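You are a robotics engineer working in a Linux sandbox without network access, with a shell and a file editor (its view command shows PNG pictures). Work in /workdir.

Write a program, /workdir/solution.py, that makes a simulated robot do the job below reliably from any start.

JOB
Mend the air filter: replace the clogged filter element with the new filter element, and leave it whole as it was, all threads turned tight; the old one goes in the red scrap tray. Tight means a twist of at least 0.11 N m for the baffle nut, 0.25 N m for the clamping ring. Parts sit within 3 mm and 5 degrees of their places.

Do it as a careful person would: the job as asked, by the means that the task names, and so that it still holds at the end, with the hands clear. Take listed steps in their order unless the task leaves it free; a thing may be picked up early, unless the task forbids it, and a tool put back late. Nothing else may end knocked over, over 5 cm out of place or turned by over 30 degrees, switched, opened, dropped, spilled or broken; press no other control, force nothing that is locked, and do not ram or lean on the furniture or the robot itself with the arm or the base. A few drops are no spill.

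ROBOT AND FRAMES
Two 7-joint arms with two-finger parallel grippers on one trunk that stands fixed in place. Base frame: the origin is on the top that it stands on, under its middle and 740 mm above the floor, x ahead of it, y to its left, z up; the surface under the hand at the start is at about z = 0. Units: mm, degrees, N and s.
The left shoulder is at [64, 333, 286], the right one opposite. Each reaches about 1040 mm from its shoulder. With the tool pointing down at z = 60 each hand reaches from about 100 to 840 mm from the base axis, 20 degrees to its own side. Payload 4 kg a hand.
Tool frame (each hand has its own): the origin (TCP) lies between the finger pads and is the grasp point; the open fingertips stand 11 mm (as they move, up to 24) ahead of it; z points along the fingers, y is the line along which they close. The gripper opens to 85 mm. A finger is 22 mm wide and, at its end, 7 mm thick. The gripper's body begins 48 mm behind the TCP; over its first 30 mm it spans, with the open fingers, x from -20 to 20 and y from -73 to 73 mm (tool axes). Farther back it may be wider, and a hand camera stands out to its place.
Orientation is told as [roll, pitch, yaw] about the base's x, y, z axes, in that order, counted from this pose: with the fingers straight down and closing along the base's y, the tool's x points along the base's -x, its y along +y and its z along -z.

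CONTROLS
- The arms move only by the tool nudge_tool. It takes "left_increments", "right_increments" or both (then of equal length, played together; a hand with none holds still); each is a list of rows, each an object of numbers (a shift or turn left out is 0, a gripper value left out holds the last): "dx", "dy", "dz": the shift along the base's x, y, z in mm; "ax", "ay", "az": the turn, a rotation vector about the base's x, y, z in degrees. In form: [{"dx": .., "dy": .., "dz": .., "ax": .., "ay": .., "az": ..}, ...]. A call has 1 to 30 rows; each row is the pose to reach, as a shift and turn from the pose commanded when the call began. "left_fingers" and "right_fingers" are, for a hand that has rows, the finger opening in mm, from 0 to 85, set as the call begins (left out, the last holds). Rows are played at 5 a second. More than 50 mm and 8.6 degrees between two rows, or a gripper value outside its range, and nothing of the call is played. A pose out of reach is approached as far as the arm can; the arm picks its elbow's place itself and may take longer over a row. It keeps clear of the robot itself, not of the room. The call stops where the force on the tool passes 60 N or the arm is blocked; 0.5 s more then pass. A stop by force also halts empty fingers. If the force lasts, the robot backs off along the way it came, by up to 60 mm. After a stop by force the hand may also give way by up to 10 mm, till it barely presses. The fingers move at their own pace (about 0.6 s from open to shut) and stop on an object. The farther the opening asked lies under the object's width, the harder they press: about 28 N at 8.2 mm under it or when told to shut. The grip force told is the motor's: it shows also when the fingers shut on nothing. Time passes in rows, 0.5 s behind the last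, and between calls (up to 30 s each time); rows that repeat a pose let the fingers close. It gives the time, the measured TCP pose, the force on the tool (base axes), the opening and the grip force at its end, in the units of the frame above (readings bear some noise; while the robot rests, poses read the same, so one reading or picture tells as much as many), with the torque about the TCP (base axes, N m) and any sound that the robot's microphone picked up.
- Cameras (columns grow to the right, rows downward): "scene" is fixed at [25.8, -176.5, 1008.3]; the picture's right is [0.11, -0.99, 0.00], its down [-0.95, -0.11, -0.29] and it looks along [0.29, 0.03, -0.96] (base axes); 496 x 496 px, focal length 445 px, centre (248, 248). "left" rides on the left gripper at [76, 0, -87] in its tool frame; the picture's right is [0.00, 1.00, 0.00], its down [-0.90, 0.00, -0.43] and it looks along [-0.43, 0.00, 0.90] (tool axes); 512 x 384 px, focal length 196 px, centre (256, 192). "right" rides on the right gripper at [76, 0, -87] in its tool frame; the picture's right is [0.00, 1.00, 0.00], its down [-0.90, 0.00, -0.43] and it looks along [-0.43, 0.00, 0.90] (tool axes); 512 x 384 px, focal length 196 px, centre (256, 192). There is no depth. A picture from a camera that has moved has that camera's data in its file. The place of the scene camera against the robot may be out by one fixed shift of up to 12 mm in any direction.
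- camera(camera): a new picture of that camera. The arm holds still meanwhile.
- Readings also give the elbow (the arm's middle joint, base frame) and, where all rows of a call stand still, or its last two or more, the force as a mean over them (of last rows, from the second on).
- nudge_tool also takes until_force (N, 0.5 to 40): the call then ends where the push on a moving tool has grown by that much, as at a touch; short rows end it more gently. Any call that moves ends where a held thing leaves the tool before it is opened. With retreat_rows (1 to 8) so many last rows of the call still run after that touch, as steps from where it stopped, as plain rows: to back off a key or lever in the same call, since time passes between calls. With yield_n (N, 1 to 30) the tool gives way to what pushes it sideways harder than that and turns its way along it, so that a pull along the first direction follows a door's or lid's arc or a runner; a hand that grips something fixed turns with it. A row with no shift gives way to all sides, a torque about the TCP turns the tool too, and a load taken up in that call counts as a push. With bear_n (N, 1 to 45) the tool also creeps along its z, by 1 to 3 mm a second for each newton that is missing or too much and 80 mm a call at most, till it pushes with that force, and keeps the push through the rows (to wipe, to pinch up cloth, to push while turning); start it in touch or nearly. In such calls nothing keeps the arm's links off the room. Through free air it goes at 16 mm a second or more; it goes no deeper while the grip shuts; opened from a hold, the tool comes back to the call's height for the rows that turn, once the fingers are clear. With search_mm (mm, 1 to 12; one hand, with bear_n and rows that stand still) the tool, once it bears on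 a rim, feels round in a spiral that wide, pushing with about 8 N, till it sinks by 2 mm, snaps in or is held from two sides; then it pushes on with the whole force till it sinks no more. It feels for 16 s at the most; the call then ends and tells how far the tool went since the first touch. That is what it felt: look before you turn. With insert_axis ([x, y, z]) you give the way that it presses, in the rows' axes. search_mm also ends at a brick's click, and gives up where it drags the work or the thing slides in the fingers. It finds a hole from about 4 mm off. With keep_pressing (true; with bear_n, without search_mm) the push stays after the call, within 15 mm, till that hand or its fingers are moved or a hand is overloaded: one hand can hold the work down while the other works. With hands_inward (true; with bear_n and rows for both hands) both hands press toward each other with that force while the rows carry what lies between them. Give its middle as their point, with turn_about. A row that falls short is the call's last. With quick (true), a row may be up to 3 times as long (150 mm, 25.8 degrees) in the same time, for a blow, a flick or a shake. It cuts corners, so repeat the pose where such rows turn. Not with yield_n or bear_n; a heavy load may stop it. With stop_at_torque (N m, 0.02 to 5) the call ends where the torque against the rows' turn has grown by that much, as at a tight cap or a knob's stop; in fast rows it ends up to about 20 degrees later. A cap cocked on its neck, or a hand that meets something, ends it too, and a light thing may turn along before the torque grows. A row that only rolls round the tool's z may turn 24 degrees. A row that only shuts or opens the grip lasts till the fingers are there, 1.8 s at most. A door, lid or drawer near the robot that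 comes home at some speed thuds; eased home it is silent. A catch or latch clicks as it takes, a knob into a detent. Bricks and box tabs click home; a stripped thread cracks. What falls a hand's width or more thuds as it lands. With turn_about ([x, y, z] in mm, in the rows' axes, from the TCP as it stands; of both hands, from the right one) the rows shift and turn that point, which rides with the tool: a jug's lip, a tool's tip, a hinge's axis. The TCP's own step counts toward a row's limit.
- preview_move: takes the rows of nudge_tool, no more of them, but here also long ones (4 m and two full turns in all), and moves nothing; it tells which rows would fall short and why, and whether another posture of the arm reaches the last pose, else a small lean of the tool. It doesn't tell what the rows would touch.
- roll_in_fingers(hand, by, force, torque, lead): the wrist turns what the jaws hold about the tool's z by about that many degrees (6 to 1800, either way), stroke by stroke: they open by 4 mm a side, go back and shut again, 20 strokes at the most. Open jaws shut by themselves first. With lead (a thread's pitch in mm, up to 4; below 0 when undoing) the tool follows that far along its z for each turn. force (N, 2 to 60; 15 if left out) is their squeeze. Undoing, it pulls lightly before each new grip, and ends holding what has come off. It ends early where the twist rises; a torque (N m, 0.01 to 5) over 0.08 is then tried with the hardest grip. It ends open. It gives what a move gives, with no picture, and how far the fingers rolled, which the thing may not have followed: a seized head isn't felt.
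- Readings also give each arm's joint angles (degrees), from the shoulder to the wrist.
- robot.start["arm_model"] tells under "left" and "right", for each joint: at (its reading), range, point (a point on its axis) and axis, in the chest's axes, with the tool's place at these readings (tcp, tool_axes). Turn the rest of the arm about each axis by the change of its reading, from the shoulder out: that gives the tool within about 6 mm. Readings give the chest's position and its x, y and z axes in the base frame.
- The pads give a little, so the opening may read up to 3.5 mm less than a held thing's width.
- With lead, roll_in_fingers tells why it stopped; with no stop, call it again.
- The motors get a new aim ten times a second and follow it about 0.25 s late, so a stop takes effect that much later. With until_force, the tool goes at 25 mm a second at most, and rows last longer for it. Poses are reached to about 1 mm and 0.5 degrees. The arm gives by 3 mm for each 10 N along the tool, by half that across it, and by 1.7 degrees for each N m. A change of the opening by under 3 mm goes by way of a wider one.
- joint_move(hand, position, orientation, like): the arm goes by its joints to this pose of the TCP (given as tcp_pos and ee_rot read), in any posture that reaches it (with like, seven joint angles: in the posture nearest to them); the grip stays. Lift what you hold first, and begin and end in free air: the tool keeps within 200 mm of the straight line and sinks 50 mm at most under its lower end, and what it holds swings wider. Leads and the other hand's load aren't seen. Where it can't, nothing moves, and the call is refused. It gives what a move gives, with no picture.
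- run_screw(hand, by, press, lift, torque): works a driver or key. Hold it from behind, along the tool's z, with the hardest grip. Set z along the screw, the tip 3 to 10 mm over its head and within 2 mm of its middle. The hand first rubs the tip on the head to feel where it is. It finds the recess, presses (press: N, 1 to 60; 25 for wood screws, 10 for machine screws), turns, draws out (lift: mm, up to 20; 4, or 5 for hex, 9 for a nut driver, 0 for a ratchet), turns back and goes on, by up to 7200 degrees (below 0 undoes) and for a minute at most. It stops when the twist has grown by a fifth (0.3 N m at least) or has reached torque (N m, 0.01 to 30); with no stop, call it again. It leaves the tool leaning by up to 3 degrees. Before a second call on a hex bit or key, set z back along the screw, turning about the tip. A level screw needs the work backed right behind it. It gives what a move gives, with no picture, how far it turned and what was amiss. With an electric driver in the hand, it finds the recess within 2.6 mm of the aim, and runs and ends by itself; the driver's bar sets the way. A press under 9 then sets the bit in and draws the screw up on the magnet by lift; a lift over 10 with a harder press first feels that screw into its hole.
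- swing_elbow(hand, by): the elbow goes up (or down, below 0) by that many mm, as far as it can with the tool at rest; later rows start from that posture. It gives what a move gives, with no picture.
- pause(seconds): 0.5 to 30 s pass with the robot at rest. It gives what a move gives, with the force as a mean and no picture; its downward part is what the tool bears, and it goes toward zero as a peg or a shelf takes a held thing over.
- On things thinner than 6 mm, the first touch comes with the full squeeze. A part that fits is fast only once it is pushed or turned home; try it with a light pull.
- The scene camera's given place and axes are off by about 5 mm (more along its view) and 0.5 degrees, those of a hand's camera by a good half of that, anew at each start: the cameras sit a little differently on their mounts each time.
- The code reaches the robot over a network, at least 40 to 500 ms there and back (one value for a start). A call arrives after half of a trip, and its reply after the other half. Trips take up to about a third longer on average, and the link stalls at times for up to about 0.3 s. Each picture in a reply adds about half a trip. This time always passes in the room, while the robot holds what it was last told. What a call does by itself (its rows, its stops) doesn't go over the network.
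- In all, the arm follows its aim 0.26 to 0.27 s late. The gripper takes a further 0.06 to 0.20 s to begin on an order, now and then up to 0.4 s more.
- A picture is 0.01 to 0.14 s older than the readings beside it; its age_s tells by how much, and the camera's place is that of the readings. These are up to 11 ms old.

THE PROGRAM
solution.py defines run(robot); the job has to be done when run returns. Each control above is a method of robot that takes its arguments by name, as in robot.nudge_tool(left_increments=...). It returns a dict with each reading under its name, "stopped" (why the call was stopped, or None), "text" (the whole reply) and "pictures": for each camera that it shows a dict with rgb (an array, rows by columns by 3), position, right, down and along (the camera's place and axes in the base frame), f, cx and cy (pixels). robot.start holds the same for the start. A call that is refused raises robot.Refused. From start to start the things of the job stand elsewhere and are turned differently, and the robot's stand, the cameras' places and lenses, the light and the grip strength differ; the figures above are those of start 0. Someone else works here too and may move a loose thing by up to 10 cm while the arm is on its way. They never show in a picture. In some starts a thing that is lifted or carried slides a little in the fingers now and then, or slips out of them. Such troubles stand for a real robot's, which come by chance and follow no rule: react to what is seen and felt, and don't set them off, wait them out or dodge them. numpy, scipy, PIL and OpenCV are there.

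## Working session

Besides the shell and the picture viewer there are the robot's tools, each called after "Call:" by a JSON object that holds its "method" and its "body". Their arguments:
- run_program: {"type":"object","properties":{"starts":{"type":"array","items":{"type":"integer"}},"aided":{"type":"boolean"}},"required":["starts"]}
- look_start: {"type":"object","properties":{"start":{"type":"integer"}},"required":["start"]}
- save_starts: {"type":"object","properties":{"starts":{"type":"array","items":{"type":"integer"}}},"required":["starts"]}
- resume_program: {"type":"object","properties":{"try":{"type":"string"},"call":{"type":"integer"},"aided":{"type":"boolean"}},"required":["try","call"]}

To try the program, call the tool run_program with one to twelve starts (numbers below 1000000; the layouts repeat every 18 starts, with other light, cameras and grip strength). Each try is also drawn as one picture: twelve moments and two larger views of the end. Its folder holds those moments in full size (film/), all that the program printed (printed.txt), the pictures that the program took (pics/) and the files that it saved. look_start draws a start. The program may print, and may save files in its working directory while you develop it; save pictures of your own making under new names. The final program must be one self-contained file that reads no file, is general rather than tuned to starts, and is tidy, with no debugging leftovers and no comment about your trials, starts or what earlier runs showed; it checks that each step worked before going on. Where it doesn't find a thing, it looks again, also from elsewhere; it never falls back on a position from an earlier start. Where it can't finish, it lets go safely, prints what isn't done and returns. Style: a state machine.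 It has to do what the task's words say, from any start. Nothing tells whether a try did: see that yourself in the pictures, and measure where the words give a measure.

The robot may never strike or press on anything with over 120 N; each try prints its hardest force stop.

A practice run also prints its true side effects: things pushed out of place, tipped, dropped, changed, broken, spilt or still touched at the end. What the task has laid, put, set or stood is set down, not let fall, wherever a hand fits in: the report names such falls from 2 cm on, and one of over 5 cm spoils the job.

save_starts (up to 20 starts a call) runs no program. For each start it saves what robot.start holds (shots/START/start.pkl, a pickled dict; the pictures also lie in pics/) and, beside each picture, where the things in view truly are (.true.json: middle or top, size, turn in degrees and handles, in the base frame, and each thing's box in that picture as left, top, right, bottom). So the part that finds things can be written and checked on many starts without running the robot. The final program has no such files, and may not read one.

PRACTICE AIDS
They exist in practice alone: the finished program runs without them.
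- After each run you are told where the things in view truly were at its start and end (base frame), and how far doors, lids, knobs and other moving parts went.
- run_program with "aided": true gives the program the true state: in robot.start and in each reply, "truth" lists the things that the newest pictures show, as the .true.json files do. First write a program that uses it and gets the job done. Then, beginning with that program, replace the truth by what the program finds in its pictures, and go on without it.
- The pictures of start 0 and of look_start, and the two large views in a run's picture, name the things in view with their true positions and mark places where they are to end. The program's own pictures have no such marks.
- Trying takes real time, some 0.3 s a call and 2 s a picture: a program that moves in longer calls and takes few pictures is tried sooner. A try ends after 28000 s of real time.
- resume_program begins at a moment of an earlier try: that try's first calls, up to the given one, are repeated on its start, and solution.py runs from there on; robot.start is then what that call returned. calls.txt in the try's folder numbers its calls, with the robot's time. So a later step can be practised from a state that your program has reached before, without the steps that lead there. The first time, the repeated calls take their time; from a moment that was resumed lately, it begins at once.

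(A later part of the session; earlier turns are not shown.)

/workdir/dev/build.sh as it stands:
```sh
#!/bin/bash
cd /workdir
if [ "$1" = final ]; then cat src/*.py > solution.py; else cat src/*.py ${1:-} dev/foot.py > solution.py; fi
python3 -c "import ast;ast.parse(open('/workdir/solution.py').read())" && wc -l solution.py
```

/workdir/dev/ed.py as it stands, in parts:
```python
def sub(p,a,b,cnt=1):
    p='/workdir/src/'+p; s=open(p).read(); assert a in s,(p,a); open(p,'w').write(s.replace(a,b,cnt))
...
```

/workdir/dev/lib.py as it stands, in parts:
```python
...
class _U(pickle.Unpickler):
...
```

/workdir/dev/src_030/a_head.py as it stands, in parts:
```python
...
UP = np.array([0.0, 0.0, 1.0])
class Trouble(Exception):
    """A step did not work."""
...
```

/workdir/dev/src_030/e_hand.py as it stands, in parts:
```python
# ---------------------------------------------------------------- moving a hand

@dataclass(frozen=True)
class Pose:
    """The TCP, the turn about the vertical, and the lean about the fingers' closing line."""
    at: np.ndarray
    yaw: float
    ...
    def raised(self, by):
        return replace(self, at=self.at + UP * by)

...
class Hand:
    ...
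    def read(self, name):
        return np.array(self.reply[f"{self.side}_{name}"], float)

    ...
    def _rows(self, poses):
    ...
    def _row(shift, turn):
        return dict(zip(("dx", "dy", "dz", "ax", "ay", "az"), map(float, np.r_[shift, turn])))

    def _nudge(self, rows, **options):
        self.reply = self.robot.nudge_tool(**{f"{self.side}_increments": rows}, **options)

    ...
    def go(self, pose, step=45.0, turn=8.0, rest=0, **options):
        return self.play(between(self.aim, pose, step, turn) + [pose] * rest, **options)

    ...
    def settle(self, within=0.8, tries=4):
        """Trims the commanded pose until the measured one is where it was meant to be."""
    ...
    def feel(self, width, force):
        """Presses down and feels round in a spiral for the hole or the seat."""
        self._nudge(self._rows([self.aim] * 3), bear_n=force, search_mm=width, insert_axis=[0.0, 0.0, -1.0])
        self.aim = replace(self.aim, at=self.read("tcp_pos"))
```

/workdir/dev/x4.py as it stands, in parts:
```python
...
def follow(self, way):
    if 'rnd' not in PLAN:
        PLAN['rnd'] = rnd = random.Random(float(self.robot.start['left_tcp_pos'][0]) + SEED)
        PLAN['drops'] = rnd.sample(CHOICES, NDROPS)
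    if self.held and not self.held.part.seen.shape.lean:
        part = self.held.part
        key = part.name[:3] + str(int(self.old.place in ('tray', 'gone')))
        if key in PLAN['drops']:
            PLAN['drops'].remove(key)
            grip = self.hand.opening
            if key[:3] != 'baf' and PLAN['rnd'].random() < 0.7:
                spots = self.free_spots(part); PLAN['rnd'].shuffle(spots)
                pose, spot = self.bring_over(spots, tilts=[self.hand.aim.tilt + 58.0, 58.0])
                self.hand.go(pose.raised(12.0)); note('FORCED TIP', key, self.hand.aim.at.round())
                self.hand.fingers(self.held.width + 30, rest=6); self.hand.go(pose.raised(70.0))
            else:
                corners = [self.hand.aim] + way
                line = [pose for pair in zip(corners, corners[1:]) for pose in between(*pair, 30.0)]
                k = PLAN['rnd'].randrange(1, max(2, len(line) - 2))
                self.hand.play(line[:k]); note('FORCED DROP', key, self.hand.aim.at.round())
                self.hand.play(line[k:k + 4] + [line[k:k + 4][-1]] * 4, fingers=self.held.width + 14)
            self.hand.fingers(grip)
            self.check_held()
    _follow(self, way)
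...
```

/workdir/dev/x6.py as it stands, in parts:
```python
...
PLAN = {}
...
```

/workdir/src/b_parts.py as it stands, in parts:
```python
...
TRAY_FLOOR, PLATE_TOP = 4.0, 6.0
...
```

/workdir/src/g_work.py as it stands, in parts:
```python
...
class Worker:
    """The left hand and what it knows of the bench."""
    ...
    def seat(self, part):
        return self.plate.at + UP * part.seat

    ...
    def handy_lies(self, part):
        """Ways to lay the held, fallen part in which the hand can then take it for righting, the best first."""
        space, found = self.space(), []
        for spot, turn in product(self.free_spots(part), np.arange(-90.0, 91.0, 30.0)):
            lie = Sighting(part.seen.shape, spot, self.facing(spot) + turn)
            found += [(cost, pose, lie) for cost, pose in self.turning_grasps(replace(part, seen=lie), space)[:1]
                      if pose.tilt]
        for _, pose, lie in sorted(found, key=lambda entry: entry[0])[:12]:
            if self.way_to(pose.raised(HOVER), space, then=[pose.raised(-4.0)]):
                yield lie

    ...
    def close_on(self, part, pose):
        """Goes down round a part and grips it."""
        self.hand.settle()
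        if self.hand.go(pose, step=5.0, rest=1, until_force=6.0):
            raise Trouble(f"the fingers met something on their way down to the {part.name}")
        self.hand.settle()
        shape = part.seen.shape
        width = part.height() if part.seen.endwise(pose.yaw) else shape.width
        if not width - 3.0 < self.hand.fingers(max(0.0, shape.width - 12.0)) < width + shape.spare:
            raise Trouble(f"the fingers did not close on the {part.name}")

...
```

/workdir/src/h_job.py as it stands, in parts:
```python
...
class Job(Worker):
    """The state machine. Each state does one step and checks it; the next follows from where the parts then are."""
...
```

View /tmp/m.png

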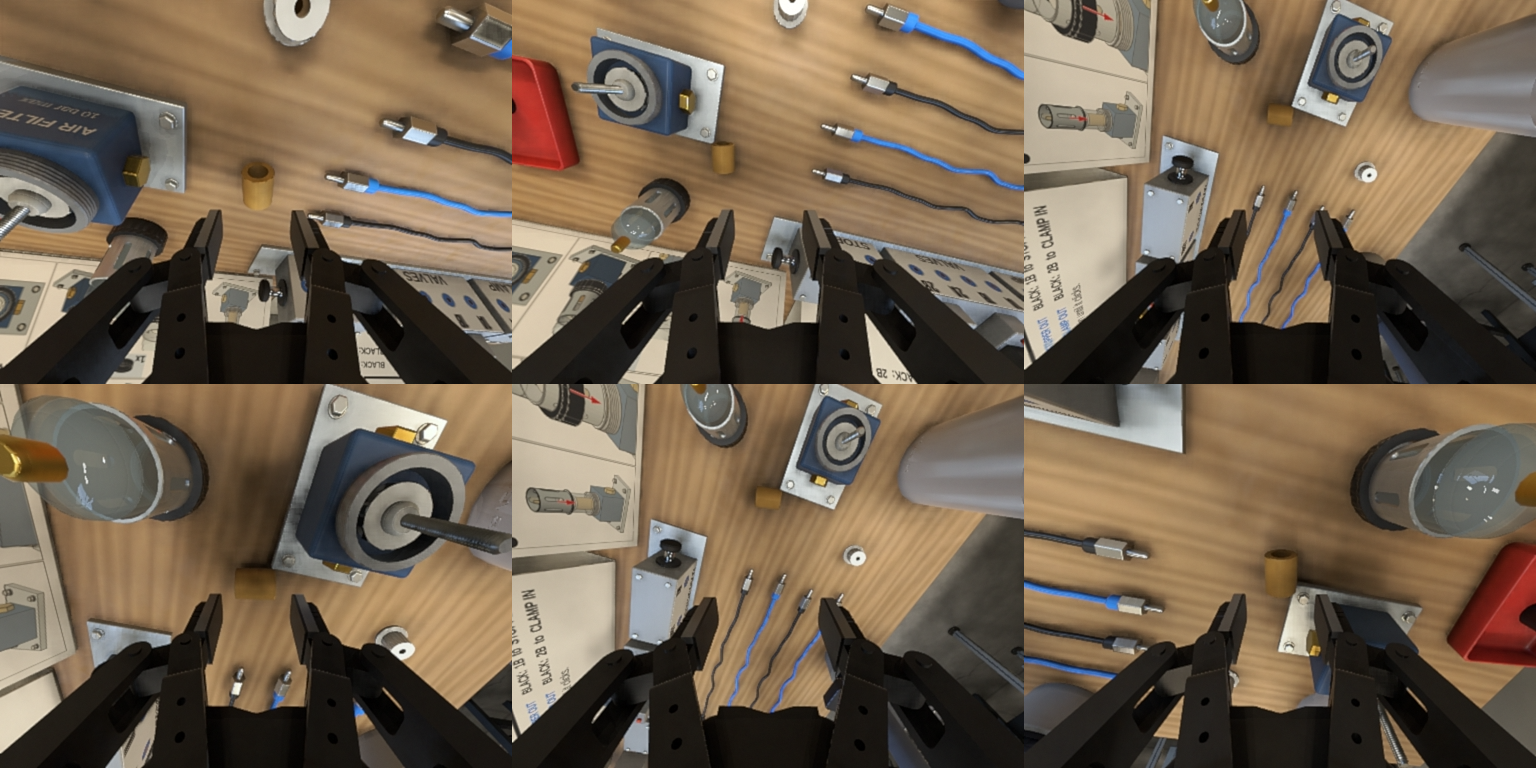

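```bash
cd /workdir; grep "##" runs/035_start69/log.txt | cut -c1-130 | head -24; cat > /tmp/t.py <<'E'
exec(open('/workdir/dev/lib.py').read())
def load(f): return _U(io.BytesIO(zlib.decompress(open(f,'rb').read()))).load()
for f in sorted(glob.glob('/workdir/runs/035_start69/state_*.pkl'),key=lambda f:int(f.split('state_')[1].split('_')[0])):
    j=load(f)
    if 'stand' not in f and 'untw' not in f and 'retr' not in f: print(f.split('/')[-1], j.nut_rise, j.ring_rise, j.stroke)
E
python3 /tmp/t.py; W=200 dev/lg 035_start69 752 800
```

```text
## STATE survey after call 0
## STATE undo_ring after call 24
## STATE remove_stack after call 94
## take bowl  lean 0.0 [201.1,-250.0,60.0] 0 score 0.0 cost 0 of 36
## STATE remove_nut after call 112
## STATE scrap_old after call 180
## take clogg lean 0.0 [201.1,-250.0,64.0] 0 score 0.0 cost 9 of 32
## FORCED TIP clo0 [ 288. -151.   42.]
## scrap_old: the clogged element slipped out of the fingers
## STATE recover after call 198
## STATE retrieve after call 201
## sight clogg True lean 90.0 [295.9,-150.9,0.0] 146 0.85
## STATE scrap_old after call 207
## take clogg lean 90.0 [296.0,-151.0,0.0] 146 score 0.86 cost 2 of 23
## STATE fit_new after call 236
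## take new e lean 0.0 [40.1,-231.6,0.0] 0 score 0.8 cost 18 of 19
## FORCED TIP new1 [  34. -119.   44.]
## fit_new: the new element slipped out of the fingers
## STATE recover after call 257
## STATE retrieve after call 260
## sight new e True lean 90.0 [45.3,-97.6,0.0] 149 0.85
## STATE stand_up after call 263
## take new e lean 90.0 [45.2,-97.9,0.0] 152 score 0.81 cost 9 of 4
## STATE retrieve after call 285
state_0_survey.pkl 0.0 0.0 None
state_24_undo_ring.pkl 0.0 0.0 None
state_94_remove_stack.pkl 0.0 6.138888888888887 None
state_112_remove_nut.pkl 0.0 6.138888888888887 None
state_180_scrap_old.pkl 6.222222222222224 6.138888888888887 (15.0, 155.0)
state_198_recover.pkl 6.222222222222224 6.138888888888887 (15.0, 155.0)
state_207_scrap_old.pkl 6.222222222222224 6.138888888888887 (15.0, 155.0)
state_236_fit_new.pkl 6.222222222222224 6.138888888888887 (15.0, 155.0)
state_257_recover.pkl 6.222222222222224 6.138888888888887 (15.0, 155.0)
state_731_fit_new.pkl 6.222222222222224 6.138888888888887 (15.0, 155.0)
state_752_start_nut.pkl 6.222222222222224 6.138888888888887 (15.0, 155.0)
state_775_tighten_nut.pkl 5.833333333333335 6.138888888888887 (15.0, 155.0)
state_777_recover.pkl 5.833333333333335 6.138888888888887 (15.0, 155.0)
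state_779_tighten_nut.pkl 5.833333333333335 6.138888888888887 (15.0, 155.0)
state_846_fit_stack.pkl 0.22611111111111146 6.138888888888887 (15.0, 155.0)
state_871_tighten_ring.pkl 0.22611111111111146 6.138888888888887 (15.0, 155.0)
state_942_finish.pkl 0.22611111111111146 0.008888888888888113 (15.0, 155.0)
752 fit_new>fit_part>look PIC
## STATE start_nut after call 752
754 1289 views_of>follow>follow [60.8,-102.3,150.2] [-0.1,0.1,124.0] w 44.2 F [0.4,0.3,-0.8] Tz 0.0
755 sight>views_of>look PIC
756 1291 costed>go_over>fingers [60.9,-102.4,149.9] [-0.1,0.1,124.0] w 42.1 F [0.5,0.3,0.3] Tz -0.01
758 1293 go_over>follow>follow [90.7,-149.8,77.9] [-0.1,0.0,124.0] w 42.1 F [0.3,-0.3,0.2] Tz -0.01
## take baffl lean 0.0 [91.2,-150.3,0.0] 0 score 0.9 cost 0 of 4
759 start_nut>take_from_bench>look PIC
760 1295 start_nut>take_from_bench [90.7,-149.8,78.1] [-0.1,0.1,124.0] w 42.1 F [0.6,-0.6,-0.1] Tz -0.02
761 1296 take_from_bench>close_on>settle [91.7,-149.9,75.7] [-0.1,0.0,123.5] w 42.1 F [0.2,-0.4,-0.6] Tz 0.06
762 1298 start_nut>take_from_bench>close_on [90.8,-151.1,28.6] [-0.1,0.0,123.5] w 42.1 F [0.1,0.1,0.8] Tz 0.01
763 1300 take_from_bench>close_on>settle [91.2,-150.9,29.9] [-0.1,0.1,123.5] w 42.1 F [0.0,-0.7,0.4] Tz 0.0
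764 1301 take_from_bench>close_on>fingers [91.2,-150.3,30.7] [-0.1,0.0,123.8] w 22.8 F [0.5,-0.6,-0.7] Tz 0.0 bafnut[91,-150,11,-21,0]
765 1303 start_nut>take_from_bench>lift [92.5,-150.0,40.2] [-0.1,0.1,123.8] w 22.8 F [-0.4,0.6,-0.2] Tz 0.04 bafnut[92,-149,20,-21,0]
766 1305 start_nut>take_from_bench>lift [91.9,-150.2,77.0] [-0.1,0.1,123.8] w 22.8 F [-0.6,-0.7,0.0] Tz 0.02 bafnut[92,-150,57,-21,0]
768 1310 bring_over>follow>follow [202.1,-249.7,156.3] [0.0,-0.1,-101.3] w 22.8 F [0.6,-0.8,-0.2] Tz 0.02 bafnut[202,-250,136,114,0]
769 1311 seat_held>lower>settle [200.6,-251.0,156.2] [0.0,-0.1,-101.4] w 22.8 F [-0.3,0.1,0.6] Tz 0.0 bafnut[201,-251,136,114,0]
770 1312 start_nut>seat_held>lower [200.5,-251.3,148.9] [0.0,-0.1,-101.4] w 22.8 F [0.8,-0.2,0.8] Tz 0.0 bafnut[200,-252,129,114,0]
771 1315 start_nut>seat_held>lower [200.4,-250.4,135.8] [0.0,0.0,-101.4] w 22.8 F [0.1,-0.1,0.0] Tz -0.01 bafnut[200,-251,116,114,0] stopped in row 11 (left hand): the force on the tool changed by as 
772 1333 start_nut>seat_held>feel [200.2,-249.2,131.6] [-0.1,-0.3,-102.9] w 22.8 F [-2.7,1.5,8.1] Tz 0.01 bafnut[200,-250,112,115,0] the left tool went since the first touch: [0.0, 0.1, -0.4]
773 1336 start_nut [200.2,-250.4,131.1] [0.0,0.1,117.5] w 22.8 F [-2.5,3.1,11.7] Tz 0.01 bafnut[200,-250,112,-24,0]
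774 1338 start_nut>is_fast [200.2,-250.3,131.1] [0.1,0.2,117.5] w 22.8 F [-1.2,0.1,3.6] Tz 0.0
775 1339 start_nut>is_fast [200.2,-250.2,131.1] [0.2,0.4,117.5] w 22.8 F [-0.7,0.5,9.6] Tz -0.06
## STATE tighten_nut after call 775
776 1343 tighten_nut>grip_nut [201.4,-250.1,127.0] [0.0,0.0,-102.4] w 36.4 F [-0.7,0.1,-0.3] Tz 0.0
777 1344 tighten_nut>grip_nut>fingers [200.1,-250.1,126.5] [-0.3,0.0,-102.6] w 30.2 F [-3.1,2.2,1.8] Tz 0.04
## tighten_nut: the fingers did not close on the baffle nut
## STATE recover after call 777
778 1345 recover>fingers [201.6,-250.2,126.5] [-0.3,0.0,-102.6] w 50.0 F [-0.2,0.8,-0.2] Tz -0.01
779 1347 recover [202.1,-250.1,147.8] [-0.2,0.0,-102.6] w 50.5 F [0.1,-0.5,-0.2] Tz 0.0
## STATE tighten_nut after call 779
780 1348 tighten_nut>reach_for_nut>fingers [202.0,-250.0,147.4] [-0.2,0.0,-102.6] w 42.0 F [0.5,0.2,0.0] Tz -0.02
782 1349 travel>follow>follow [200.3,-250.6,171.9] [-0.2,0.0,-102.6] w 42.0 F [-0.2,-0.7,0.1] Tz -0.01
783 1350 reach_for_nut>close_on>settle [201.3,-250.6,176.0] [-0.2,0.0,-101.6] w 42.4 F [0.1,0.2,-0.4] Tz -0.02
784 1352 reach_for_nut>close_on>settle [201.3,-249.3,176.6] [0.1,0.2,-101.6] w 41.9 F [0.7,0.8,-1.1] Tz 0.0
785 1353 reach_for_nut>close_on>settle [202.1,-249.9,178.8] [0.3,0.1,-101.6] w 41.9 F [1.0,-0.8,-0.2] Tz 0.02
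786 1354 reach_for_nut>close_on>settle [201.2,-250.0,178.9] [-0.2,0.0,-101.1] w 41.9 F [-0.9,0.1,-0.6] Tz 0.0
787 1357 tighten_nut>reach_for_nut>close_on [201.6,-250.3,132.5] [-0.2,0.0,-101.1] w 42.5 F [0.3,-0.1,0.5] Tz 0.03
788 1358 reach_for_nut>close_on>fingers [200.2,-249.6,132.6] [-0.2,-0.2,-101.1] w 22.5 F [-1.7,1.4,0.8] Tz 0.01
789 1360 tighten_nut>grip_nut [201.2,-249.6,132.8] [-0.2,-0.2,-101.1] w 36.4 F [0.7,-0.1,0.1] Tz -0.03
790 1361 tighten_nut>grip_nut>fingers [200.2,-249.5,133.0] [-0.4,-0.2,-101.2] w 22.1 F [-1.7,1.3,1.6] Tz 0.01 bafnut[200,-250,112,-25,0]
791 1364 tighten_nut [200.3,-250.2,132.6] [0.0,-0.1,118.5] w 22.1 F [-4.0,0.1,-0.2] Tz 0.0 bafnut[200,-250,111,-165,0]
792 1368 tighten_nut>grip_nut [200.4,-249.6,132.5] [-0.3,-0.4,-101.1] w 36.3 F [-0.2,0.0,0.4] Tz -0.04 bafnut[200,-250,111,-166,0]
793 1369 tighten_nut>grip_nut>fingers [200.1,-249.7,132.8] [-0.4,-0.4,-101.2] w 22.8 F [-2.0,1.0,0.6] Tz -0.02
794 1371 tighten_nut [200.1,-250.0,132.4] [-0.2,0.0,118.7] w 22.8 F [-3.6,-0.4,0.7] Tz 0.0 bafnut[200,-250,111,54,0]
795 1375 tighten_nut>grip_nut [201.1,-250.4,132.2] [-0.2,-0.4,-100.8] w 36.8 F [0.1,-0.3,-0.3] Tz -0.01
796 1376 tighten_nut>grip_nut>fingers [200.2,-249.1,131.6] [-0.4,-0.3,-101.0] w 22.6 F [-3.3,2.2,1.2] Tz 0.02
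797 1378 tighten_nut [200.3,-250.9,131.2] [-0.3,0.0,118.3] w 22.6 F [-2.6,-2.1,-0.3] Tz 0.01 bafnut[200,-250,110,-86,0]
798 1381 tighten_nut>grip_nut [201.5,-250.2,131.9] [-0.1,-0.4,-101.2] w 36.5 F [-0.5,0.1,0.6] Tz 0.04
799 1383 tighten_nut>grip_nut>fingers [200.4,-249.3,131.1] [-0.2,-0.3,-101.4] w 22.2 F [-2.4,0.8,0.5] Tz -0.01
800 1385 tighten_nut [200.1,-250.3,130.7] [-0.2,-0.1,118.3] w 22.2 F [-3.8,-0.1,-0.2] Tz 0.01 bafnut[200,-250,110,134,0]
```

```bash
cd /workdir; grep -h "seat_held>feel" runs/0[23]*/log.txt | cut -c1-200 | tail -12; python3 - <<'E'
import sys; sys.path.insert(0,'dev')
from ed import sub
sub('e_hand.py', '''        """Presses down and feels round in a spiral for the hole or the seat."""
        self._nudge(self._rows([self.aim] * 3), bear_n=force, search_mm=width, insert_axis=[0.0, 0.0, -1.0])
''', '''        """Presses down and feels round in a spiral for the hole or the seat, and then eases off."""
        self._nudge(self._rows([self.aim] * 3), bear_n=force, search_mm=width, insert_axis=[0.0, 0.0, -1.0])
        self._nudge([self._row(UP * ARM_GIVE * max(0.0, self.read("force")[2]), np.zeros(3))] * 2)
''')
sub('e_hand.py', '''# ---------------------------------------------------------------- moving a hand

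''', '''# ---------------------------------------------------------------- moving a hand

ARM_GIVE = 0.3      # mm for each N along the tool


''')
sub('g_work.py', '''np.arange(-90.0, 91.0, 30.0)''', '''np.linspace(-78.0, 78.0, 7)''')
sub('g_work.py', '''        """Goes down round a part and grips it."""
        self.hand.settle()
        if self.hand.go(pose, step=5.0, rest=1, until_force=6.0):
            raise Trouble(f"the fingers met something on their way down to the {part.name}")
        self.hand.settle()
        shape = part.seen.shape
''', '''        """Goes down round a part and grips it. A fallen one is gripped higher if the plate is under a fingertip."""
        shape = part.seen.shape
        self.hand.settle()
        if self.hand.go(pose, step=5.0, rest=1, until_force=6.0):
            if not shape.lean or self.hand.read("tcp_pos")[2] - pose.at[2] > PLATE_TOP + 1.0:
                raise Trouble(f"the fingers met something on their way down to the {part.name}")
            self.hand.go(self.hand.aim.raised(2.0), rest=1)
        self.hand.settle()
''')
E
awk 'length>120' src/*.py; ls runs/035_start65/*stand*  runs/035_start69/*stand*; cat > dev/stop_up.py <<'E'
_ns = Job.next_state
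Job.next_state = lambda self: None if self.new.place == 'filter' else _ns(self)
E
dev/resume.sh runs/035_start65/state_244_stand_up.pkl dev/stop_up.py
```

```text
362 740 fit_part>seat_held>feel [201.0,-249.7,147.3] [0.2,-0.5,118.5] w 39.5 F [-0.1,0.3,-0.4] Tz 0.04 filbow[201,-250,111,-90,1] bowgua[201,-250,97,-90,1] clarin[200,-250,74,-41,0] the left tool went
324 629 start_nut>seat_held>feel [200.1,-249.2,132.8] [0.0,-0.1,-101.3] w 22.8 F [-0.4,-0.6,-0.1] Tz -0.01 bafnut[200,-250,112,176,0] the left tool went since the first touch: [-0.2, 1.0, -4.4] stoppe
406 802 fit_part>seat_held>feel [199.3,-249.0,147.3] [0.0,-0.1,118.6] w 39.5 F [-0.8,0.5,0.5] Tz 0.02 filbow[200,-249,111,-90,0] bowgua[200,-250,97,-90,0] clarin[200,-250,74,-56,0] the left tool went 
361 700 fit_part>seat_held>feel [202.2,-249.9,155.4] [0.5,-0.1,-16.5] w 39.5 F [0.6,-0.3,0.9] Tz 0.01 filbow[201,-249,119,-90,0] bowgua[200,-249,105,-92,0] clarin[200,-250,76,-67,0] the left tool went
331 558 fit_part>seat_held>feel [199.4,-249.9,98.7] [-0.5,0.7,118.5] w 25.7 F [-1.3,0.3,7.5] Tz -0.01 newele[199,-249,80,160,179] the left tool went since the first touch: [-1.2, -0.2, 0.0]
356 607 start_nut>seat_held>feel [200.5,-248.5,132.6] [-0.4,-0.5,-102.4] w 22.8 F [1.0,0.7,0.2] Tz 0.0 bafnut[200,-250,112,-4,0] the left tool went since the first touch: [0.2, 0.1, -0.3] stopped in r
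439 777 fit_part>seat_held>feel [200.9,-248.3,147.7] [-0.2,-0.1,-16.6] w 39.8 F [0.0,-1.0,0.1] Tz 0.0 filbow[200,-248,111,-91,1] bowgua[201,-249,97,-91,1] clarin[200,-250,74,-69,0] the left tool went 
348 721 start_nut>seat_held>feel [200.4,-248.7,131.8] [-0.1,0.3,-101.6] w 22.8 F [-0.3,-0.5,0.6] Tz 0.01 bafnut[200,-250,112,115,0] the left tool went since the first touch: [-1.0, 1.5, -5.3] stopped 
433 913 fit_part>seat_held>feel [197.9,-250.6,147.2] [-1.2,0.3,119.1] w 39.5 F [1.0,-0.1,-0.2] Tz 0.0 filbow[199,-251,111,-92,1] bowgua[200,-250,97,-94,1] clarin[200,-250,74,-49,0] the left tool went 
772 1333 start_nut>seat_held>feel [200.2,-249.2,131.6] [-0.1,-0.3,-102.9] w 22.8 F [-2.7,1.5,8.1] Tz 0.01 bafnut[200,-250,112,115,0] the left tool went since the first touch: [0.0, 0.1, -0.4]
868 1518 fit_part>seat_held>feel [200.1,-250.0,147.0] [0.0,0.2,118.7] w 39.7 F [0.1,-0.3,0.7] Tz 0.07 filbow[200,-249,111,-90,0] bowgua[200,-250,97,-90,0] clarin[200,-250,74,-54,0] the left tool went 
487 888 fit_part>seat_held>feel [201.6,-249.3,146.8] [-0.2,0.0,-14.9] w 39.5 F [-0.1,-2.9,5.9] Tz -0.06 filbow[200,-249,111,-88,0] bowgua[200,-249,97,-87,0] clarin[200,-250,74,-63,0] the left tool wen
runs/035_start65/state_221_stand_up.pkl
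runs/035_start65/state_244_stand_up.pkl
runs/035_start65/state_258_stand_up.pkl
runs/035_start65/state_272_stand_up.pkl
runs/035_start65/state_286_stand_up.pkl
runs/035_start69/state_263_stand_up.pkl
runs/035_start69/state_290_stand_up.pkl
runs/035_start69/state_316_stand_up.pkl
runs/035_start69/state_343_stand_up.pkl
runs/035_start69/state_370_stand_up.pkl
runs/035_start69/state_397_stand_up.pkl
runs/035_start69/state_424_stand_up.pkl
runs/035_start69/state_451_stand_up.pkl
runs/035_start69/state_481_stand_up.pkl
runs/035_start69/state_507_stand_up.pkl
runs/035_start69/state_536_stand_up.pkl
runs/035_start69/state_562_stand_up.pkl
runs/035_start69/state_590_stand_up.pkl
runs/035_start69/state_620_stand_up.pkl
runs/035_start69/state_648_stand_up.pkl
runs/035_start69/state_676_stand_up.pkl
runs/035_start69/state_704_stand_up.pkl
1673 solution.py
try 035_start65 call 244
```

Call:
{"method": "resume_program", "body": {"try": "035_start65", "call": 244, "aided": true}}

```text
start 65: the program ran to its end; ended at 579 s after 72 calls; force stops 0; side effects: filter clogged was dropped, not set down; picture: runs/036_start65/film.png
truly, at the start (base frame, mm): new filter element middle [244.0, -170.0, 16.0], turned 180.0 degrees; filter bowl middle [200.0, -300.0, 111.0], turned -90.0 degrees; bowl guard middle [200.0, -300.0, 97.0], turned -90.0 degrees; baffle nut middle [200.0, -300.0, 106.0], turned -90.0 degrees; clamping ring middle [200.0, -300.0, 68.0], turned -90.0 degrees; red scrap tray top [260.0, -435.0, 4.0], turned -90.0 degrees; leaflet middle [514.0, -307.0, 133.0], turned -90.0 degrees; piping chart middle [544.0, 150.0, 133.0], turned -90.0 degrees; scrap tray middle [260.0, -435.0, 13.0], turned -90.0 degrees
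truly, at the end (base frame, mm): new filter element middle [200.0, -300.0, 80.0], turned -137.0 degrees; filter bowl middle [330.0, -291.0, 51.0], turned -124.0 degrees; bowl guard middle [330.0, -291.0, 37.0], turned -126.0 degrees; baffle nut middle [99.0, -190.0, 10.0], turned -19.0 degrees; clamping ring middle [330.0, -291.0, 10.0], turned -98.0 degrees; clogged filter element middle [124.0, -392.0, 13.0], turned -69.0 degrees; red scrap tray top [260.0, -435.0, 4.0], turned -90.0 degrees; blue tube plug middle [189.0, -103.0, 7.0], turned -90.0 degrees; black tube plug middle [241.0, -94.0, 7.0], turned -90.0 degrees; black tube plug middle [137.0, -91.0, 7.0], turned -90.0 degrees; blue tube plug middle [85.0, -101.0, 7.0], turned -90.0 degrees; scrap tray middle [260.0, -435.0, 13.0], turned -90.0 degrees; leaflet middle [514.0, -307.0, 133.0], turned -90.0 degrees
stand_up: the new element slipped out of the fingers
recover: stopped in row 2 (left hand): the held thing left the tool; the commanded pose is now the measured one
Not done: the baffle nut has not been tightened on it; the clamping ring has not been tightened again.
```

```bash
cd /workdir; W=200 dev/lg 036_start65 244 300 | grep -v "PIC\|recover\|settle"
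```

```text
246 467 sight>views_of>follow [232.8,-175.4,205.9] [-0.1,0.0,108.6] w 44.8 F [0.2,0.1,0.1] Tz 0.0 newele[229,-163,13,-96,90] filbow[330,-291,51,-124,0] bowgua[330,-291,37,-126,0] bafnut[99,-190,10,-19
248 468 costed>go_over>fingers [232.7,-175.4,205.8] [-0.1,0.0,108.6] w 44.8 F [0.4,0.1,-0.2] Tz 0.02
250 472 costed>go_over>follow [212.1,-164.5,74.5] [-0.3,-27.8,-1.4] w 44.8 F [0.0,0.9,0.1] Tz 0.0
## take new e lean 90.0 [227.9,-165.0,0.0] 179 score 0.86 cost 4 of 8
252 474 stand_up>take_from_bench [212.2,-164.5,74.4] [-0.3,-27.8,-1.3] w 44.8 F [-0.1,0.0,-0.8] Tz -0.02
254 478 stand_up>take_from_bench>close_on [210.9,-165.1,27.0] [0.1,-28.4,-1.5] w 44.8 F [0.5,-0.3,0.8] Tz 0.01
255 479 take_from_bench>close_on>fingers [211.8,-165.6,27.4] [0.1,-28.5,-1.6] w 25.3 F [0.5,-0.6,1.2] Tz -0.02 newele[230,-166,13,-91,90]
256 481 stand_up>take_from_bench>lift [211.4,-165.0,38.1] [0.1,-28.4,-1.6] w 25.3 F [-0.4,-0.4,-1.4] Tz 0.0 newele[229,-165,23,-92,90]
257 483 stand_up>take_from_bench>lift [211.6,-165.6,73.4] [0.1,-28.4,-1.5] w 13.1 F [-0.1,-0.2,-0.6] Tz 0.03 newele[235,-143,15,177,84]
## stand_up: the new element slipped out of the fingers
## STATE retrieve after call 261
263 490 sight>views_of>follow [265.9,-178.2,150.7] [0.3,0.0,-13.0] w 45.1 F [-0.8,-0.4,-0.5] Tz -0.01
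## sight new e True lean 90.0 [241.5,-142.0,0.0] 76 0.8
## STATE untwist after call 264
266 495 untwist>travel>follow [219.9,-218.5,230.1] [0.2,-0.1,87.6] w 45.1 F [-0.2,-0.5,0.9] Tz -0.02
267 496 untwist [220.0,-218.5,230.0] [0.2,-0.1,87.5] w 45.1 F [-0.8,-0.5,0.5] Tz -0.03
268 498 untwist>jump [220.4,-218.9,230.3] [-0.1,-0.1,87.4] w 45.1 F [0.4,-0.1,-0.6] Tz -0.03
## STATE stand_up after call 268
270 500 sight>views_of>follow [220.6,-91.0,205.2] [0.1,0.2,111.0] w 45.1 F [-0.5,0.3,-0.1] Tz -0.01
272 501 costed>go_over>fingers [220.6,-91.2,205.1] [0.1,0.2,110.9] w 45.1 F [-0.2,-0.4,-0.3] Tz 0.01
274 508 costed>go_over>follow [245.0,-127.4,73.1] [0.0,-19.9,-104.1] w 45.1 F [1.6,0.0,-0.2] Tz 0.0
## take new e lean 90.0 [242.0,-142.0,0.0] 76 score 0.88 cost 41 of 6
276 509 stand_up>take_from_bench [245.1,-127.8,73.4] [0.0,-19.9,-104.2] w 45.1 F [0.5,-0.1,0.2] Tz 0.02
277 512 stand_up>take_from_bench>close_on [245.3,-128.2,27.6] [0.0,-19.9,-104.1] w 45.1 F [-0.7,-0.4,0.4] Tz 0.0
278 514 take_from_bench>close_on>fingers [245.3,-128.4,27.8] [0.0,-19.9,-104.2] w 25.6 F [-0.4,-1.0,-0.6] Tz 0.03 newele[242,-141,13,166,90]
279 515 stand_up>take_from_bench>lift [245.3,-128.8,37.6] [0.0,-19.9,-104.2] w 25.6 F [-0.2,0.6,-0.5] Tz 0.0 newele[242,-142,23,166,90]
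280 517 stand_up>take_from_bench>lift [245.8,-128.3,73.6] [0.0,-19.9,-104.2] w 25.6 F [-0.1,0.2,-0.4] Tz 0.01 newele[243,-141,59,166,90]
282 524 set_down>bring_over>follow [247.9,-179.3,81.0] [0.0,58.9,171.2] w 25.6 F [0.1,0.7,-0.2] Tz 0.03 newele[259,-181,65,167,11]
283 526 stand_up>set_down>lower [248.4,-179.3,48.7] [0.0,58.9,171.3] w 25.6 F [-0.3,-0.4,0.3] Tz -0.01 newele[260,-181,33,167,11]
284 530 stand_up>set_down>lower [248.0,-179.3,34.0] [-0.1,58.9,171.2] w 25.6 F [-0.1,-0.4,0.1] Tz -0.01 newele[260,-181,18,167,11] stopped in row 13 (left hand): the force on the tool changed by as mu
285 531 set_down>let_go>fingers [248.0,-179.3,34.0] [0.0,58.9,171.2] w 44.5 F [0.3,0.3,0.5] Tz -0.02 newele[255,-181,16,170,0]
286 533 stand_up>set_down>let_go [248.4,-179.2,79.5] [0.0,58.9,171.3] w 44.5 F [0.3,0.3,-0.2] Tz 0.0
## STATE retrieve after call 286
288 536 sight>views_of>follow [205.3,-172.9,150.6] [0.0,0.1,171.6] w 44.5 F [0.0,0.2,0.3] Tz 0.01
## sight new e True lean 0.0 [255.2,-181.1,0.0] 0 0.9
## STATE untwist after call 289
291 541 untwist>travel>follow [220.4,-218.8,230.5] [0.0,0.1,87.4] w 44.5 F [0.8,0.4,-0.1] Tz -0.01
292 541 untwist [220.5,-218.7,230.4] [0.0,0.1,87.5] w 44.5 F [0.5,-0.8,0.6] Tz 0.0
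293 545 untwist>jump [220.4,-219.5,230.5] [0.0,0.0,87.4] w 44.5 F [0.5,0.0,0.0] Tz 0.02
## STATE fit_new after call 293
295 547 sight>views_of>follow [235.8,-129.4,204.0] [0.1,-0.1,110.7] w 44.5 F [0.0,0.0,-0.7] Tz -0.01
297 548 costed>go_over>fingers [235.7,-129.5,203.9] [0.1,-0.2,110.7] w 44.5 F [1.2,-0.4,-0.1] Tz 0.0
299 550 costed>go_over>follow [254.9,-181.3,80.1] [0.0,0.1,95.9] w 44.5 F [0.2,-0.5,0.1] Tz 0.0
## take new e lean 0.0 [255.2,-181.4,0.0] 0 score 0.93 cost 0 of 36
```

```bash
cd /workdir; cp dev/x6.py dev/x7.py; cat >> dev/x7.py <<'E'
_close = Worker.close_on
def close_on(self, part, pose):
    if part.seen.shape.lean:
        by = PLAN['rnd2'].choice([7.0, -6.0]) if 'rnd2' in PLAN else PLAN.setdefault('rnd2', random.Random(float(self.robot.start['left_tcp_pos'][0]))).choice([7.0, -6.0])
        note('GRIP OFFSET', by); pose = pose.raised(by)
    _close(self, part, pose)
Worker.close_on = close_on
_ns = Job.next_state
Job.next_state = lambda self: None if self.new.place == 'filter' else _ns(self)
E
dev/build.sh dev/x7.py
```

```text
1709 solution.py
```

Call:
{"method": "run_program", "body": {"starts": [69,55,57,60,66,71], "aided": true}}

```text
start 69: the program ran to its end; ended at 591 s after 315 calls; force stops 0; side effects: none; picture: runs/037_start69/film.png
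truly, at the start (base frame, mm): new filter element middle [39.0, -232.0, 16.0], turned 23.0 degrees; filter bowl middle [200.0, -250.0, 111.0], turned -90.0 degrees; bowl guard middle [200.0, -250.0, 97.0], turned -90.0 degrees; baffle nut middle [200.0, -250.0, 106.0], turned -90.0 degrees; clamping ring middle [200.0, -250.0, 68.0], turned -90.0 degrees; red scrap tray top [260.0, -385.0, 4.0], turned -90.0 degrees; piping chart middle [544.0, 200.0, 133.0], turned -90.0 degrees; leaflet middle [520.0, -245.0, 133.0], turned -92.0 degrees; scrap tray middle [260.0, -385.0, 13.0], turned -90.0 degrees; black tube plug middle [241.0, -44.0, 7.0], turned -90.0 degrees
truly, at the end (base frame, mm): new filter element middle [200.0, -249.0, 80.0], turned 65.0 degrees; filter bowl middle [330.0, -249.0, 51.0], turned -93.0 degrees; bowl guard middle [331.0, -249.0, 37.0], turned -93.0 degrees; baffle nut middle [91.0, -150.0, 10.0], turned -22.0 degrees; clamping ring middle [330.0, -249.0, 10.0], turned -62.0 degrees; clogged filter element middle [262.0, -379.0, 17.0], turned 76.0 degrees; red scrap tray top [260.0, -385.0, 4.0], turned -90.0 degrees; blue tube plug middle [189.0, -53.0, 7.0], turned -90.0 degrees; black tube plug middle [241.0, -44.0, 7.0], turned -90.0 degrees; black tube plug middle [137.0, -41.0, 7.0], turned -90.0 degrees; blue tube plug middle [85.0, -51.0, 7.0], turned -90.0 degrees; scrap tray middle [260.0, -385.0, 13.0], turned -90.0 degrees; leaflet middle [520.0, -245.0, 133.0], turned -92.0 degrees
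scrap_old: the clogged element slipped out of the fingers
fit_new: the new element slipped out of the fingers
Not done: the baffle nut has not been tightened on it; the clamping ring has not been tightened again.

start 55: the program ran to its end; ended at 687 s after 329 calls; force stops 0; side effects: none; picture: runs/037_start55/film.png
truly, at the start (base frame, mm): new filter element middle [299.0, -264.0, 16.0], turned 162.0 degrees; filter bowl middle [200.0, -250.0, 111.0], turned -90.0 degrees; bowl guard middle [200.0, -250.0, 97.0], turned -90.0 degrees; baffle nut middle [200.0, -250.0, 106.0], turned -90.0 degrees; clamping ring middle [200.0, -250.0, 68.0], turned -90.0 degrees; clogged filter element middle [200.0, -250.0, 80.0], turned -90.0 degrees; red scrap tray top [260.0, -385.0, 4.0], turned -90.0 degrees; scrap tray middle [260.0, -385.0, 13.0], turned -90.0 degrees; leaflet middle [518.0, -241.0, 133.0], turned -90.0 degrees
truly, at the end (base frame, mm): new filter element middle [201.0, -250.0, 80.0], turned 135.0 degrees; filter bowl middle [61.0, -162.0, 51.0], turned -133.0 degrees; bowl guard middle [61.0, -162.0, 37.0], turned -133.0 degrees; baffle nut middle [341.0, -181.0, 10.0], turned -169.0 degrees; clamping ring middle [60.0, -163.0, 10.0], turned -111.0 degrees; clogged filter element middle [258.0, -397.0, 17.0], turned -104.0 degrees; red scrap tray top [260.0, -385.0, 4.0], turned -90.0 degrees; blue tube plug middle [189.0, -53.0, 7.0], turned -90.0 degrees; black tube plug middle [241.0, -44.0, 7.0], turned -90.0 degrees; black tube plug middle [137.0, -41.0, 7.0], turned -90.0 degrees; blue tube plug middle [85.0, -51.0, 7.0], turned -90.0 degrees; scrap tray middle [260.0, -385.0, 13.0], turned -90.0 degrees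; leaflet middle [518.0, -241.0, 133.0], turned -90.0 degrees
scrap_old: the clogged element slipped out of the fingers
fit_new: the new element slipped out of the fingers
Not done: the baffle nut has not been tightened on it; the clamping ring has not been tightened again.

start 57: the program ran to its end; ended at 642 s after 325 calls; force stops 0; side effects: none; picture: runs/037_start57/film.png
truly, at the start (base frame, mm): new filter element middle [172.0, -130.0, 16.0], turned -137.0 degrees; filter bowl middle [200.0, -250.0, 111.0], turned -90.0 degrees; bowl guard middle [200.0, -250.0, 97.0], turned -90.0 degrees; baffle nut middle [200.0, -250.0, 106.0], turned -90.0 degrees; clamping ring middle [200.0, -250.0, 68.0], turned -90.0 degrees; red scrap tray top [260.0, -385.0, 4.0], turned -90.0 degrees; leaflet middle [516.0, -252.0, 133.0], turned -91.0 degrees; piping chart middle [544.0, 200.0, 133.0], turned -90.0 degrees; black tube plug middle [241.0, -44.0, 7.0], turned -90.0 degrees
truly, at the end (base frame, mm): new filter element middle [200.0, -249.0, 80.0], turned 128.0 degrees; filter bowl middle [331.0, -250.0, 51.0], turned -94.0 degrees; bowl guard middle [331.0, -250.0, 37.0], turned -95.0 degrees; baffle nut middle [80.0, -181.0, 10.0], turned -24.0 degrees; clamping ring middle [331.0, -249.0, 10.0], turned -71.0 degrees; clogged filter element middle [261.0, -390.0, 17.0], turned -105.0 degrees; red scrap tray top [260.0, -385.0, 4.0], turned -90.0 degrees; blue tube plug middle [189.0, -53.0, 7.0], turned -90.0 degrees; black tube plug middle [241.0, -44.0, 7.0], turned -90.0 degrees; black tube plug middle [137.0, -41.0, 7.0], turned -90.0 degrees; blue tube plug middle [85.0, -51.0, 7.0], turned -90.0 degrees; scrap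 tray middle [260.0, -385.0, 13.0], turned -90.0 degrees; leaflet middle [516.0, -252.0, 133.0], turned -91.0 degrees
scrap_old: the clogged element slipped out of the fingers
fit_new: the new element slipped out of the fingers
Not done: the baffle nut has not been tightened on it; the clamping ring has not been tightened again.

start 60: the program ran to its end; ended at 602 s after 311 calls; force stops 0; side effects: none; picture: runs/037_start60/film.png
truly, at the start (base frame, mm): new filter element middle [95.0, -235.0, 16.0], turned -46.0 degrees; filter bowl middle [200.0, -250.0, 111.0], turned -90.0 degrees; bowl guard middle [200.0, -250.0, 97.0], turned -90.0 degrees; baffle nut middle [200.0, -250.0, 106.0], turned -90.0 degrees; clamping ring middle [200.0, -250.0, 68.0], turned -90.0 degrees; red scrap tray top [260.0, -385.0, 4.0], turned -90.0 degrees; leaflet middle [530.0, -258.0, 133.0], turned -89.0 degrees
truly, at the end (base frame, mm): new filter element middle [200.0, -250.0, 80.0], turned -63.0 degrees; filter bowl middle [340.0, -250.0, 51.0], turned -93.0 degrees; bowl guard middle [340.0, -250.0, 37.0], turned -94.0 degrees; baffle nut middle [50.0, -151.0, 10.0], turned -23.0 degrees; clamping ring middle [340.0, -251.0, 10.0], turned -59.0 degrees; clogged filter element middle [259.0, -391.0, 17.0], turned 76.0 degrees; red scrap tray top [260.0, -385.0, 4.0], turned -90.0 degrees; blue tube plug middle [189.0, -53.0, 7.0], turned -90.0 degrees; black tube plug middle [241.0, -44.0, 7.0], turned -90.0 degrees; black tube plug middle [137.0, -41.0, 7.0], turned -90.0 degrees; blue tube plug middle [85.0, -51.0, 7.0], turned -90.0 degrees; scrap tray middle [260.0, -385.0, 13.0], turned -90.0 degrees; leaflet middle [530.0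, -258.0, 133.0], turned -89.0 degrees
scrap_old: the clogged element slipped out of the fingers
fit_new: the new element slipped out of the fingers
Not done: the baffle nut has not been tightened on it; the clamping ring has not been tightened again.

start 66: the program ran to its end; ended at 510 s after 296 calls; force stops 0; side effects: none; picture: runs/037_start66/film.png
truly, at the start (base frame, mm): new filter element middle [293.0, -229.0, 16.0], turned 10.0 degrees; filter bowl middle [200.0, -250.0, 111.0], turned -90.0 degrees; bowl guard middle [200.0, -250.0, 97.0], turned -90.0 degrees; baffle nut middle [200.0, -250.0, 106.0], turned -90.0 degrees; clamping ring middle [200.0, -250.0, 68.0], turned -90.0 degrees; red scrap tray top [260.0, -385.0, 4.0], turned -90.0 degrees; leaflet middle [529.0, -245.0, 133.0], turned -90.0 degrees; black tube plug middle [241.0, -44.0, 7.0], turned -90.0 degrees
truly, at the end (base frame, mm): new filter element middle [200.0, -250.0, 80.0], turned 139.0 degrees; filter bowl middle [70.0, -169.0, 51.0], turned -42.0 degrees; bowl guard middle [71.0, -168.0, 37.0], turned -44.0 degrees; baffle nut middle [360.0, -171.0, 10.0], turned 144.0 degrees; clamping ring middle [70.0, -169.0, 10.0], turned -26.0 degrees; clogged filter element middle [258.0, -384.0, 17.0], turned 1.0 degrees; red scrap tray top [261.0, -384.0, 4.0], turned -90.0 degrees; blue tube plug middle [189.0, -53.0, 7.0], turned -90.0 degrees; black tube plug middle [241.0, -44.0, 7.0], turned -90.0 degrees; scrap tray middle [261.0, -384.0, 13.0], turned -90.0 degrees; leaflet middle [529.0, -245.0, 133.0], turned -90.0 degrees
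scrap_old: the clogged element slipped out of the fingers
fit_new: the new element slipped out of the fingers
Not done: the baffle nut has not been tightened on it; the clamping ring has not been tightened again.

start 71: the program ran to its end; ended at 686 s after 392 calls; force stops 0; side effects: none; picture: runs/037_start71/film.png
truly, at the start (base frame, mm): new filter element middle [230.0, -141.0, 16.0], turned -13.0 degrees; filter bowl middle [200.0, -250.0, 111.0], turned -90.0 degrees; bowl guard middle [200.0, -250.0, 97.0], turned -90.0 degrees; baffle nut middle [200.0, -250.0, 106.0], turned -90.0 degrees; clamping ring middle [200.0, -250.0, 68.0], turned -90.0 degrees; red scrap tray top [260.0, -385.0, 4.0], turned -90.0 degrees; leaflet middle [501.0, -248.0, 133.0], turned -96.0 degrees; piping chart middle [544.0, 200.0, 133.0], turned -90.0 degrees; scrap tray middle [260.0, -385.0, 13.0], turned -90.0 degrees; black tube plug middle [241.0, -44.0, 7.0], turned -90.0 degrees; blue tube plug middle [189.0, -53.0, 7.0], turned -90.0 degrees
truly, at the end (base frame, mm): new filter element middle [200.0, -249.0, 80.0], turned -62.0 degrees; filter bowl middle [69.0, -171.0, 51.0], turned -43.0 degrees; bowl guard middle [69.0, -171.0, 37.0], turned -43.0 degrees; baffle nut middle [321.0, -249.0, 10.0], turned -9.0 degrees; clamping ring middle [69.0, -170.0, 10.0], turned -11.0 degrees; clogged filter element middle [260.0, -385.0, 20.0], turned -86.0 degrees; red scrap tray top [260.0, -385.0, 4.0], turned -90.0 degrees; blue tube plug middle [189.0, -53.0, 7.0], turned -90.0 degrees; black tube plug middle [241.0, -44.0, 7.0], turned -90.0 degrees; black tube plug middle [137.0, -41.0, 7.0], turned -90.0 degrees; blue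 tube plug middle [85.0, -51.0, 7.0], turned -90.0 degrees; scrap tray middle [260.0, -385.0, 13.0], turned -90.0 degrees; leaflet middle [501.0, -248.0, 133.0], turned -96.0 degrees
scrap_old: the clogged element slipped out of the fingers
fit_new: the new element slipped out of the fingers
Not done: the baffle nut has not been tightened on it; the clamping ring has not been tightened again.
```

```bash
cd /workdir; grep -h -A5 "GRIP OFFSET" runs/037*/log.txt | grep "OFFSET\|close_on>fingers\|close_on \[" | cut -c1-130 | head -50; grep -c "STATE stand_up" runs/037*/log.txt; sed -e "s/^SEED, NDROPS, CHOICES = .*/SEED, NDROPS, CHOICES = 7, 1, ['bow0', 'baf0', 'baf1', 'bow1']/" -e "s/random() < 0.7:/random() < 0.4:/" dev/x4.py > dev/x8.py; dev/build.sh dev/x8.py
```

```text
## GRIP OFFSET 7.0
224 487 take_from_bench>close_on>close_on [282.3,-198.5,34.5] [0.0,-7.9,-160.5] w 44.7 F [0.2,0.7,-0.1] Tz 0.02
227 491 close_on>close_on>fingers [281.5,-197.9,33.9] [-0.3,-8.4,-161.0] w 32.0 F [-0.5,0.3,3.4] Tz 0.04 cloele[280,-198,13,-162,9
## GRIP OFFSET -6.0
278 577 take_from_bench>close_on>close_on [311.5,-273.2,24.3] [0.0,-20.1,-36.5] w 44.2 F [-0.4,1.8,5.4] Tz 0.06
## GRIP OFFSET -6.0
218 461 take_from_bench>close_on>close_on [31.4,-124.4,23.2] [0.0,-7.8,99.4] w 43.9 F [-0.2,0.8,1.0] Tz -0.02 stopped in row 12 (l
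219 462 take_from_bench>close_on>close_on [31.4,-124.6,25.4] [0.1,-7.8,99.4] w 43.9 F [0.2,-0.5,-0.5] Tz -0.03
220 464 close_on>close_on>fingers [31.5,-124.6,25.3] [0.1,-7.8,99.4] w 32.3 F [0.1,0.2,0.0] Tz -0.01
## GRIP OFFSET -6.0
276 554 take_from_bench>close_on>close_on [31.8,-182.8,21.6] [-0.1,54.1,54.6] w 44.0 F [-0.9,1.5,2.0] Tz 0.01 stopped in row 12 (l
277 555 take_from_bench>close_on>close_on [31.3,-182.7,24.0] [-0.2,54.1,54.5] w 44.0 F [0.4,0.3,0.6] Tz -0.01
278 557 close_on>close_on>fingers [31.3,-182.7,24.0] [-0.2,54.1,54.5] w 26.0 F [-0.6,0.8,0.6] Tz -0.01 newele[19,-201,13,145,90]
## GRIP OFFSET 7.0
216 424 take_from_bench>close_on>close_on [219.3,-114.5,34.2] [-0.2,-8.4,110.3] w 44.3 F [0.1,0.1,0.3] Tz -0.01
218 427 close_on>close_on>fingers [220.1,-113.6,33.7] [0.2,-7.8,110.3] w 32.0 F [-0.2,-0.7,0.6] Tz 0.0 cloele[220,-112,13,-70,90]
## GRIP OFFSET 7.0
271 522 take_from_bench>close_on>close_on [14.3,-175.7,34.9] [0.1,-28.0,-124.2] w 44.2 F [0.8,-1.1,0.1] Tz -0.02
272 524 close_on>close_on>fingers [14.2,-175.4,34.6] [0.1,-28.0,-124.2] w 26.1 F [0.8,-0.6,-0.3] Tz 0.0 newele[4,-190,13,-36,90]
## GRIP OFFSET -6.0
226 414 take_from_bench>close_on>close_on [350.7,-258.0,24.1] [0.1,16.3,129.2] w 44.1 F [-0.2,0.6,1.1] Tz 0.01 stopped in row 12 (
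227 415 take_from_bench>close_on>close_on [351.0,-259.2,26.1] [0.1,16.3,129.2] w 44.1 F [-0.9,0.3,0.6] Tz 0.0
229 418 close_on>close_on>fingers [350.8,-258.1,25.9] [0.1,16.3,129.2] w 26.0 F [-0.2,0.5,-0.1] Tz 0.0
## GRIP OFFSET -6.0
215 425 take_from_bench>close_on>close_on [293.6,-153.4,23.2] [0.0,-8.0,55.5] w 44.2 F [-0.9,0.8,0.8] Tz 0.01 stopped in row 12 (l
216 426 take_from_bench>close_on>close_on [293.8,-153.4,25.1] [-0.1,-8.0,55.6] w 44.2 F [-0.2,0.1,-0.1] Tz 0.0
219 430 close_on>close_on>fingers [292.8,-153.3,25.1] [-0.1,-8.0,55.6] w 32.2 F [-1.2,-1.0,0.1] Tz 0.0 cloele[294,-152,13,-124,90]
## GRIP OFFSET -6.0
274 526 take_from_bench>close_on>close_on [40.9,-176.1,24.6] [0.2,-28.0,-151.5] w 44.4 F [-0.4,-0.1,0.5] Tz -0.03 stopped in row 1
275 527 take_from_bench>close_on>close_on [41.0,-176.0,25.7] [0.3,-28.0,-151.5] w 44.4 F [-0.7,-0.4,0.0] Tz 0.02
277 529 close_on>close_on>fingers [41.2,-176.2,26.8] [0.3,-28.0,-151.5] w 25.7 F [0.1,0.1,1.2] Tz -0.02 newele[25,-185,13,119,90]
## GRIP OFFSET -6.0
315 554 take_from_bench>close_on>close_on [143.3,-97.2,21.8] [0.0,-0.2,-36.4] w 44.8 F [0.0,0.6,2.6] Tz -0.02
## GRIP OFFSET -6.0
347 605 take_from_bench>close_on>close_on [286.4,-155.1,24.5] [0.0,-28.0,-12.0] w 44.2 F [-0.6,0.9,-0.8] Tz 0.0 stopped in row 12 
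348 606 take_from_bench>close_on>close_on [286.5,-154.9,26.6] [0.0,-28.0,-12.0] w 44.2 F [0.7,-1.0,0.1] Tz 0.0
349 608 close_on>close_on>fingers [286.5,-154.9,26.5] [0.0,-28.0,-12.0] w 25.2 F [0.3,-0.5,0.3] Tz -0.01 newele[302,-158,13,78,90]
runs/037_start55/log.txt:1
runs/037_start57/log.txt:1
runs/037_start60/log.txt:1
runs/037_start66/log.txt:0
runs/037_start69/log.txt:1
runs/037_start71/log.txt:2
1700 solution.py
```

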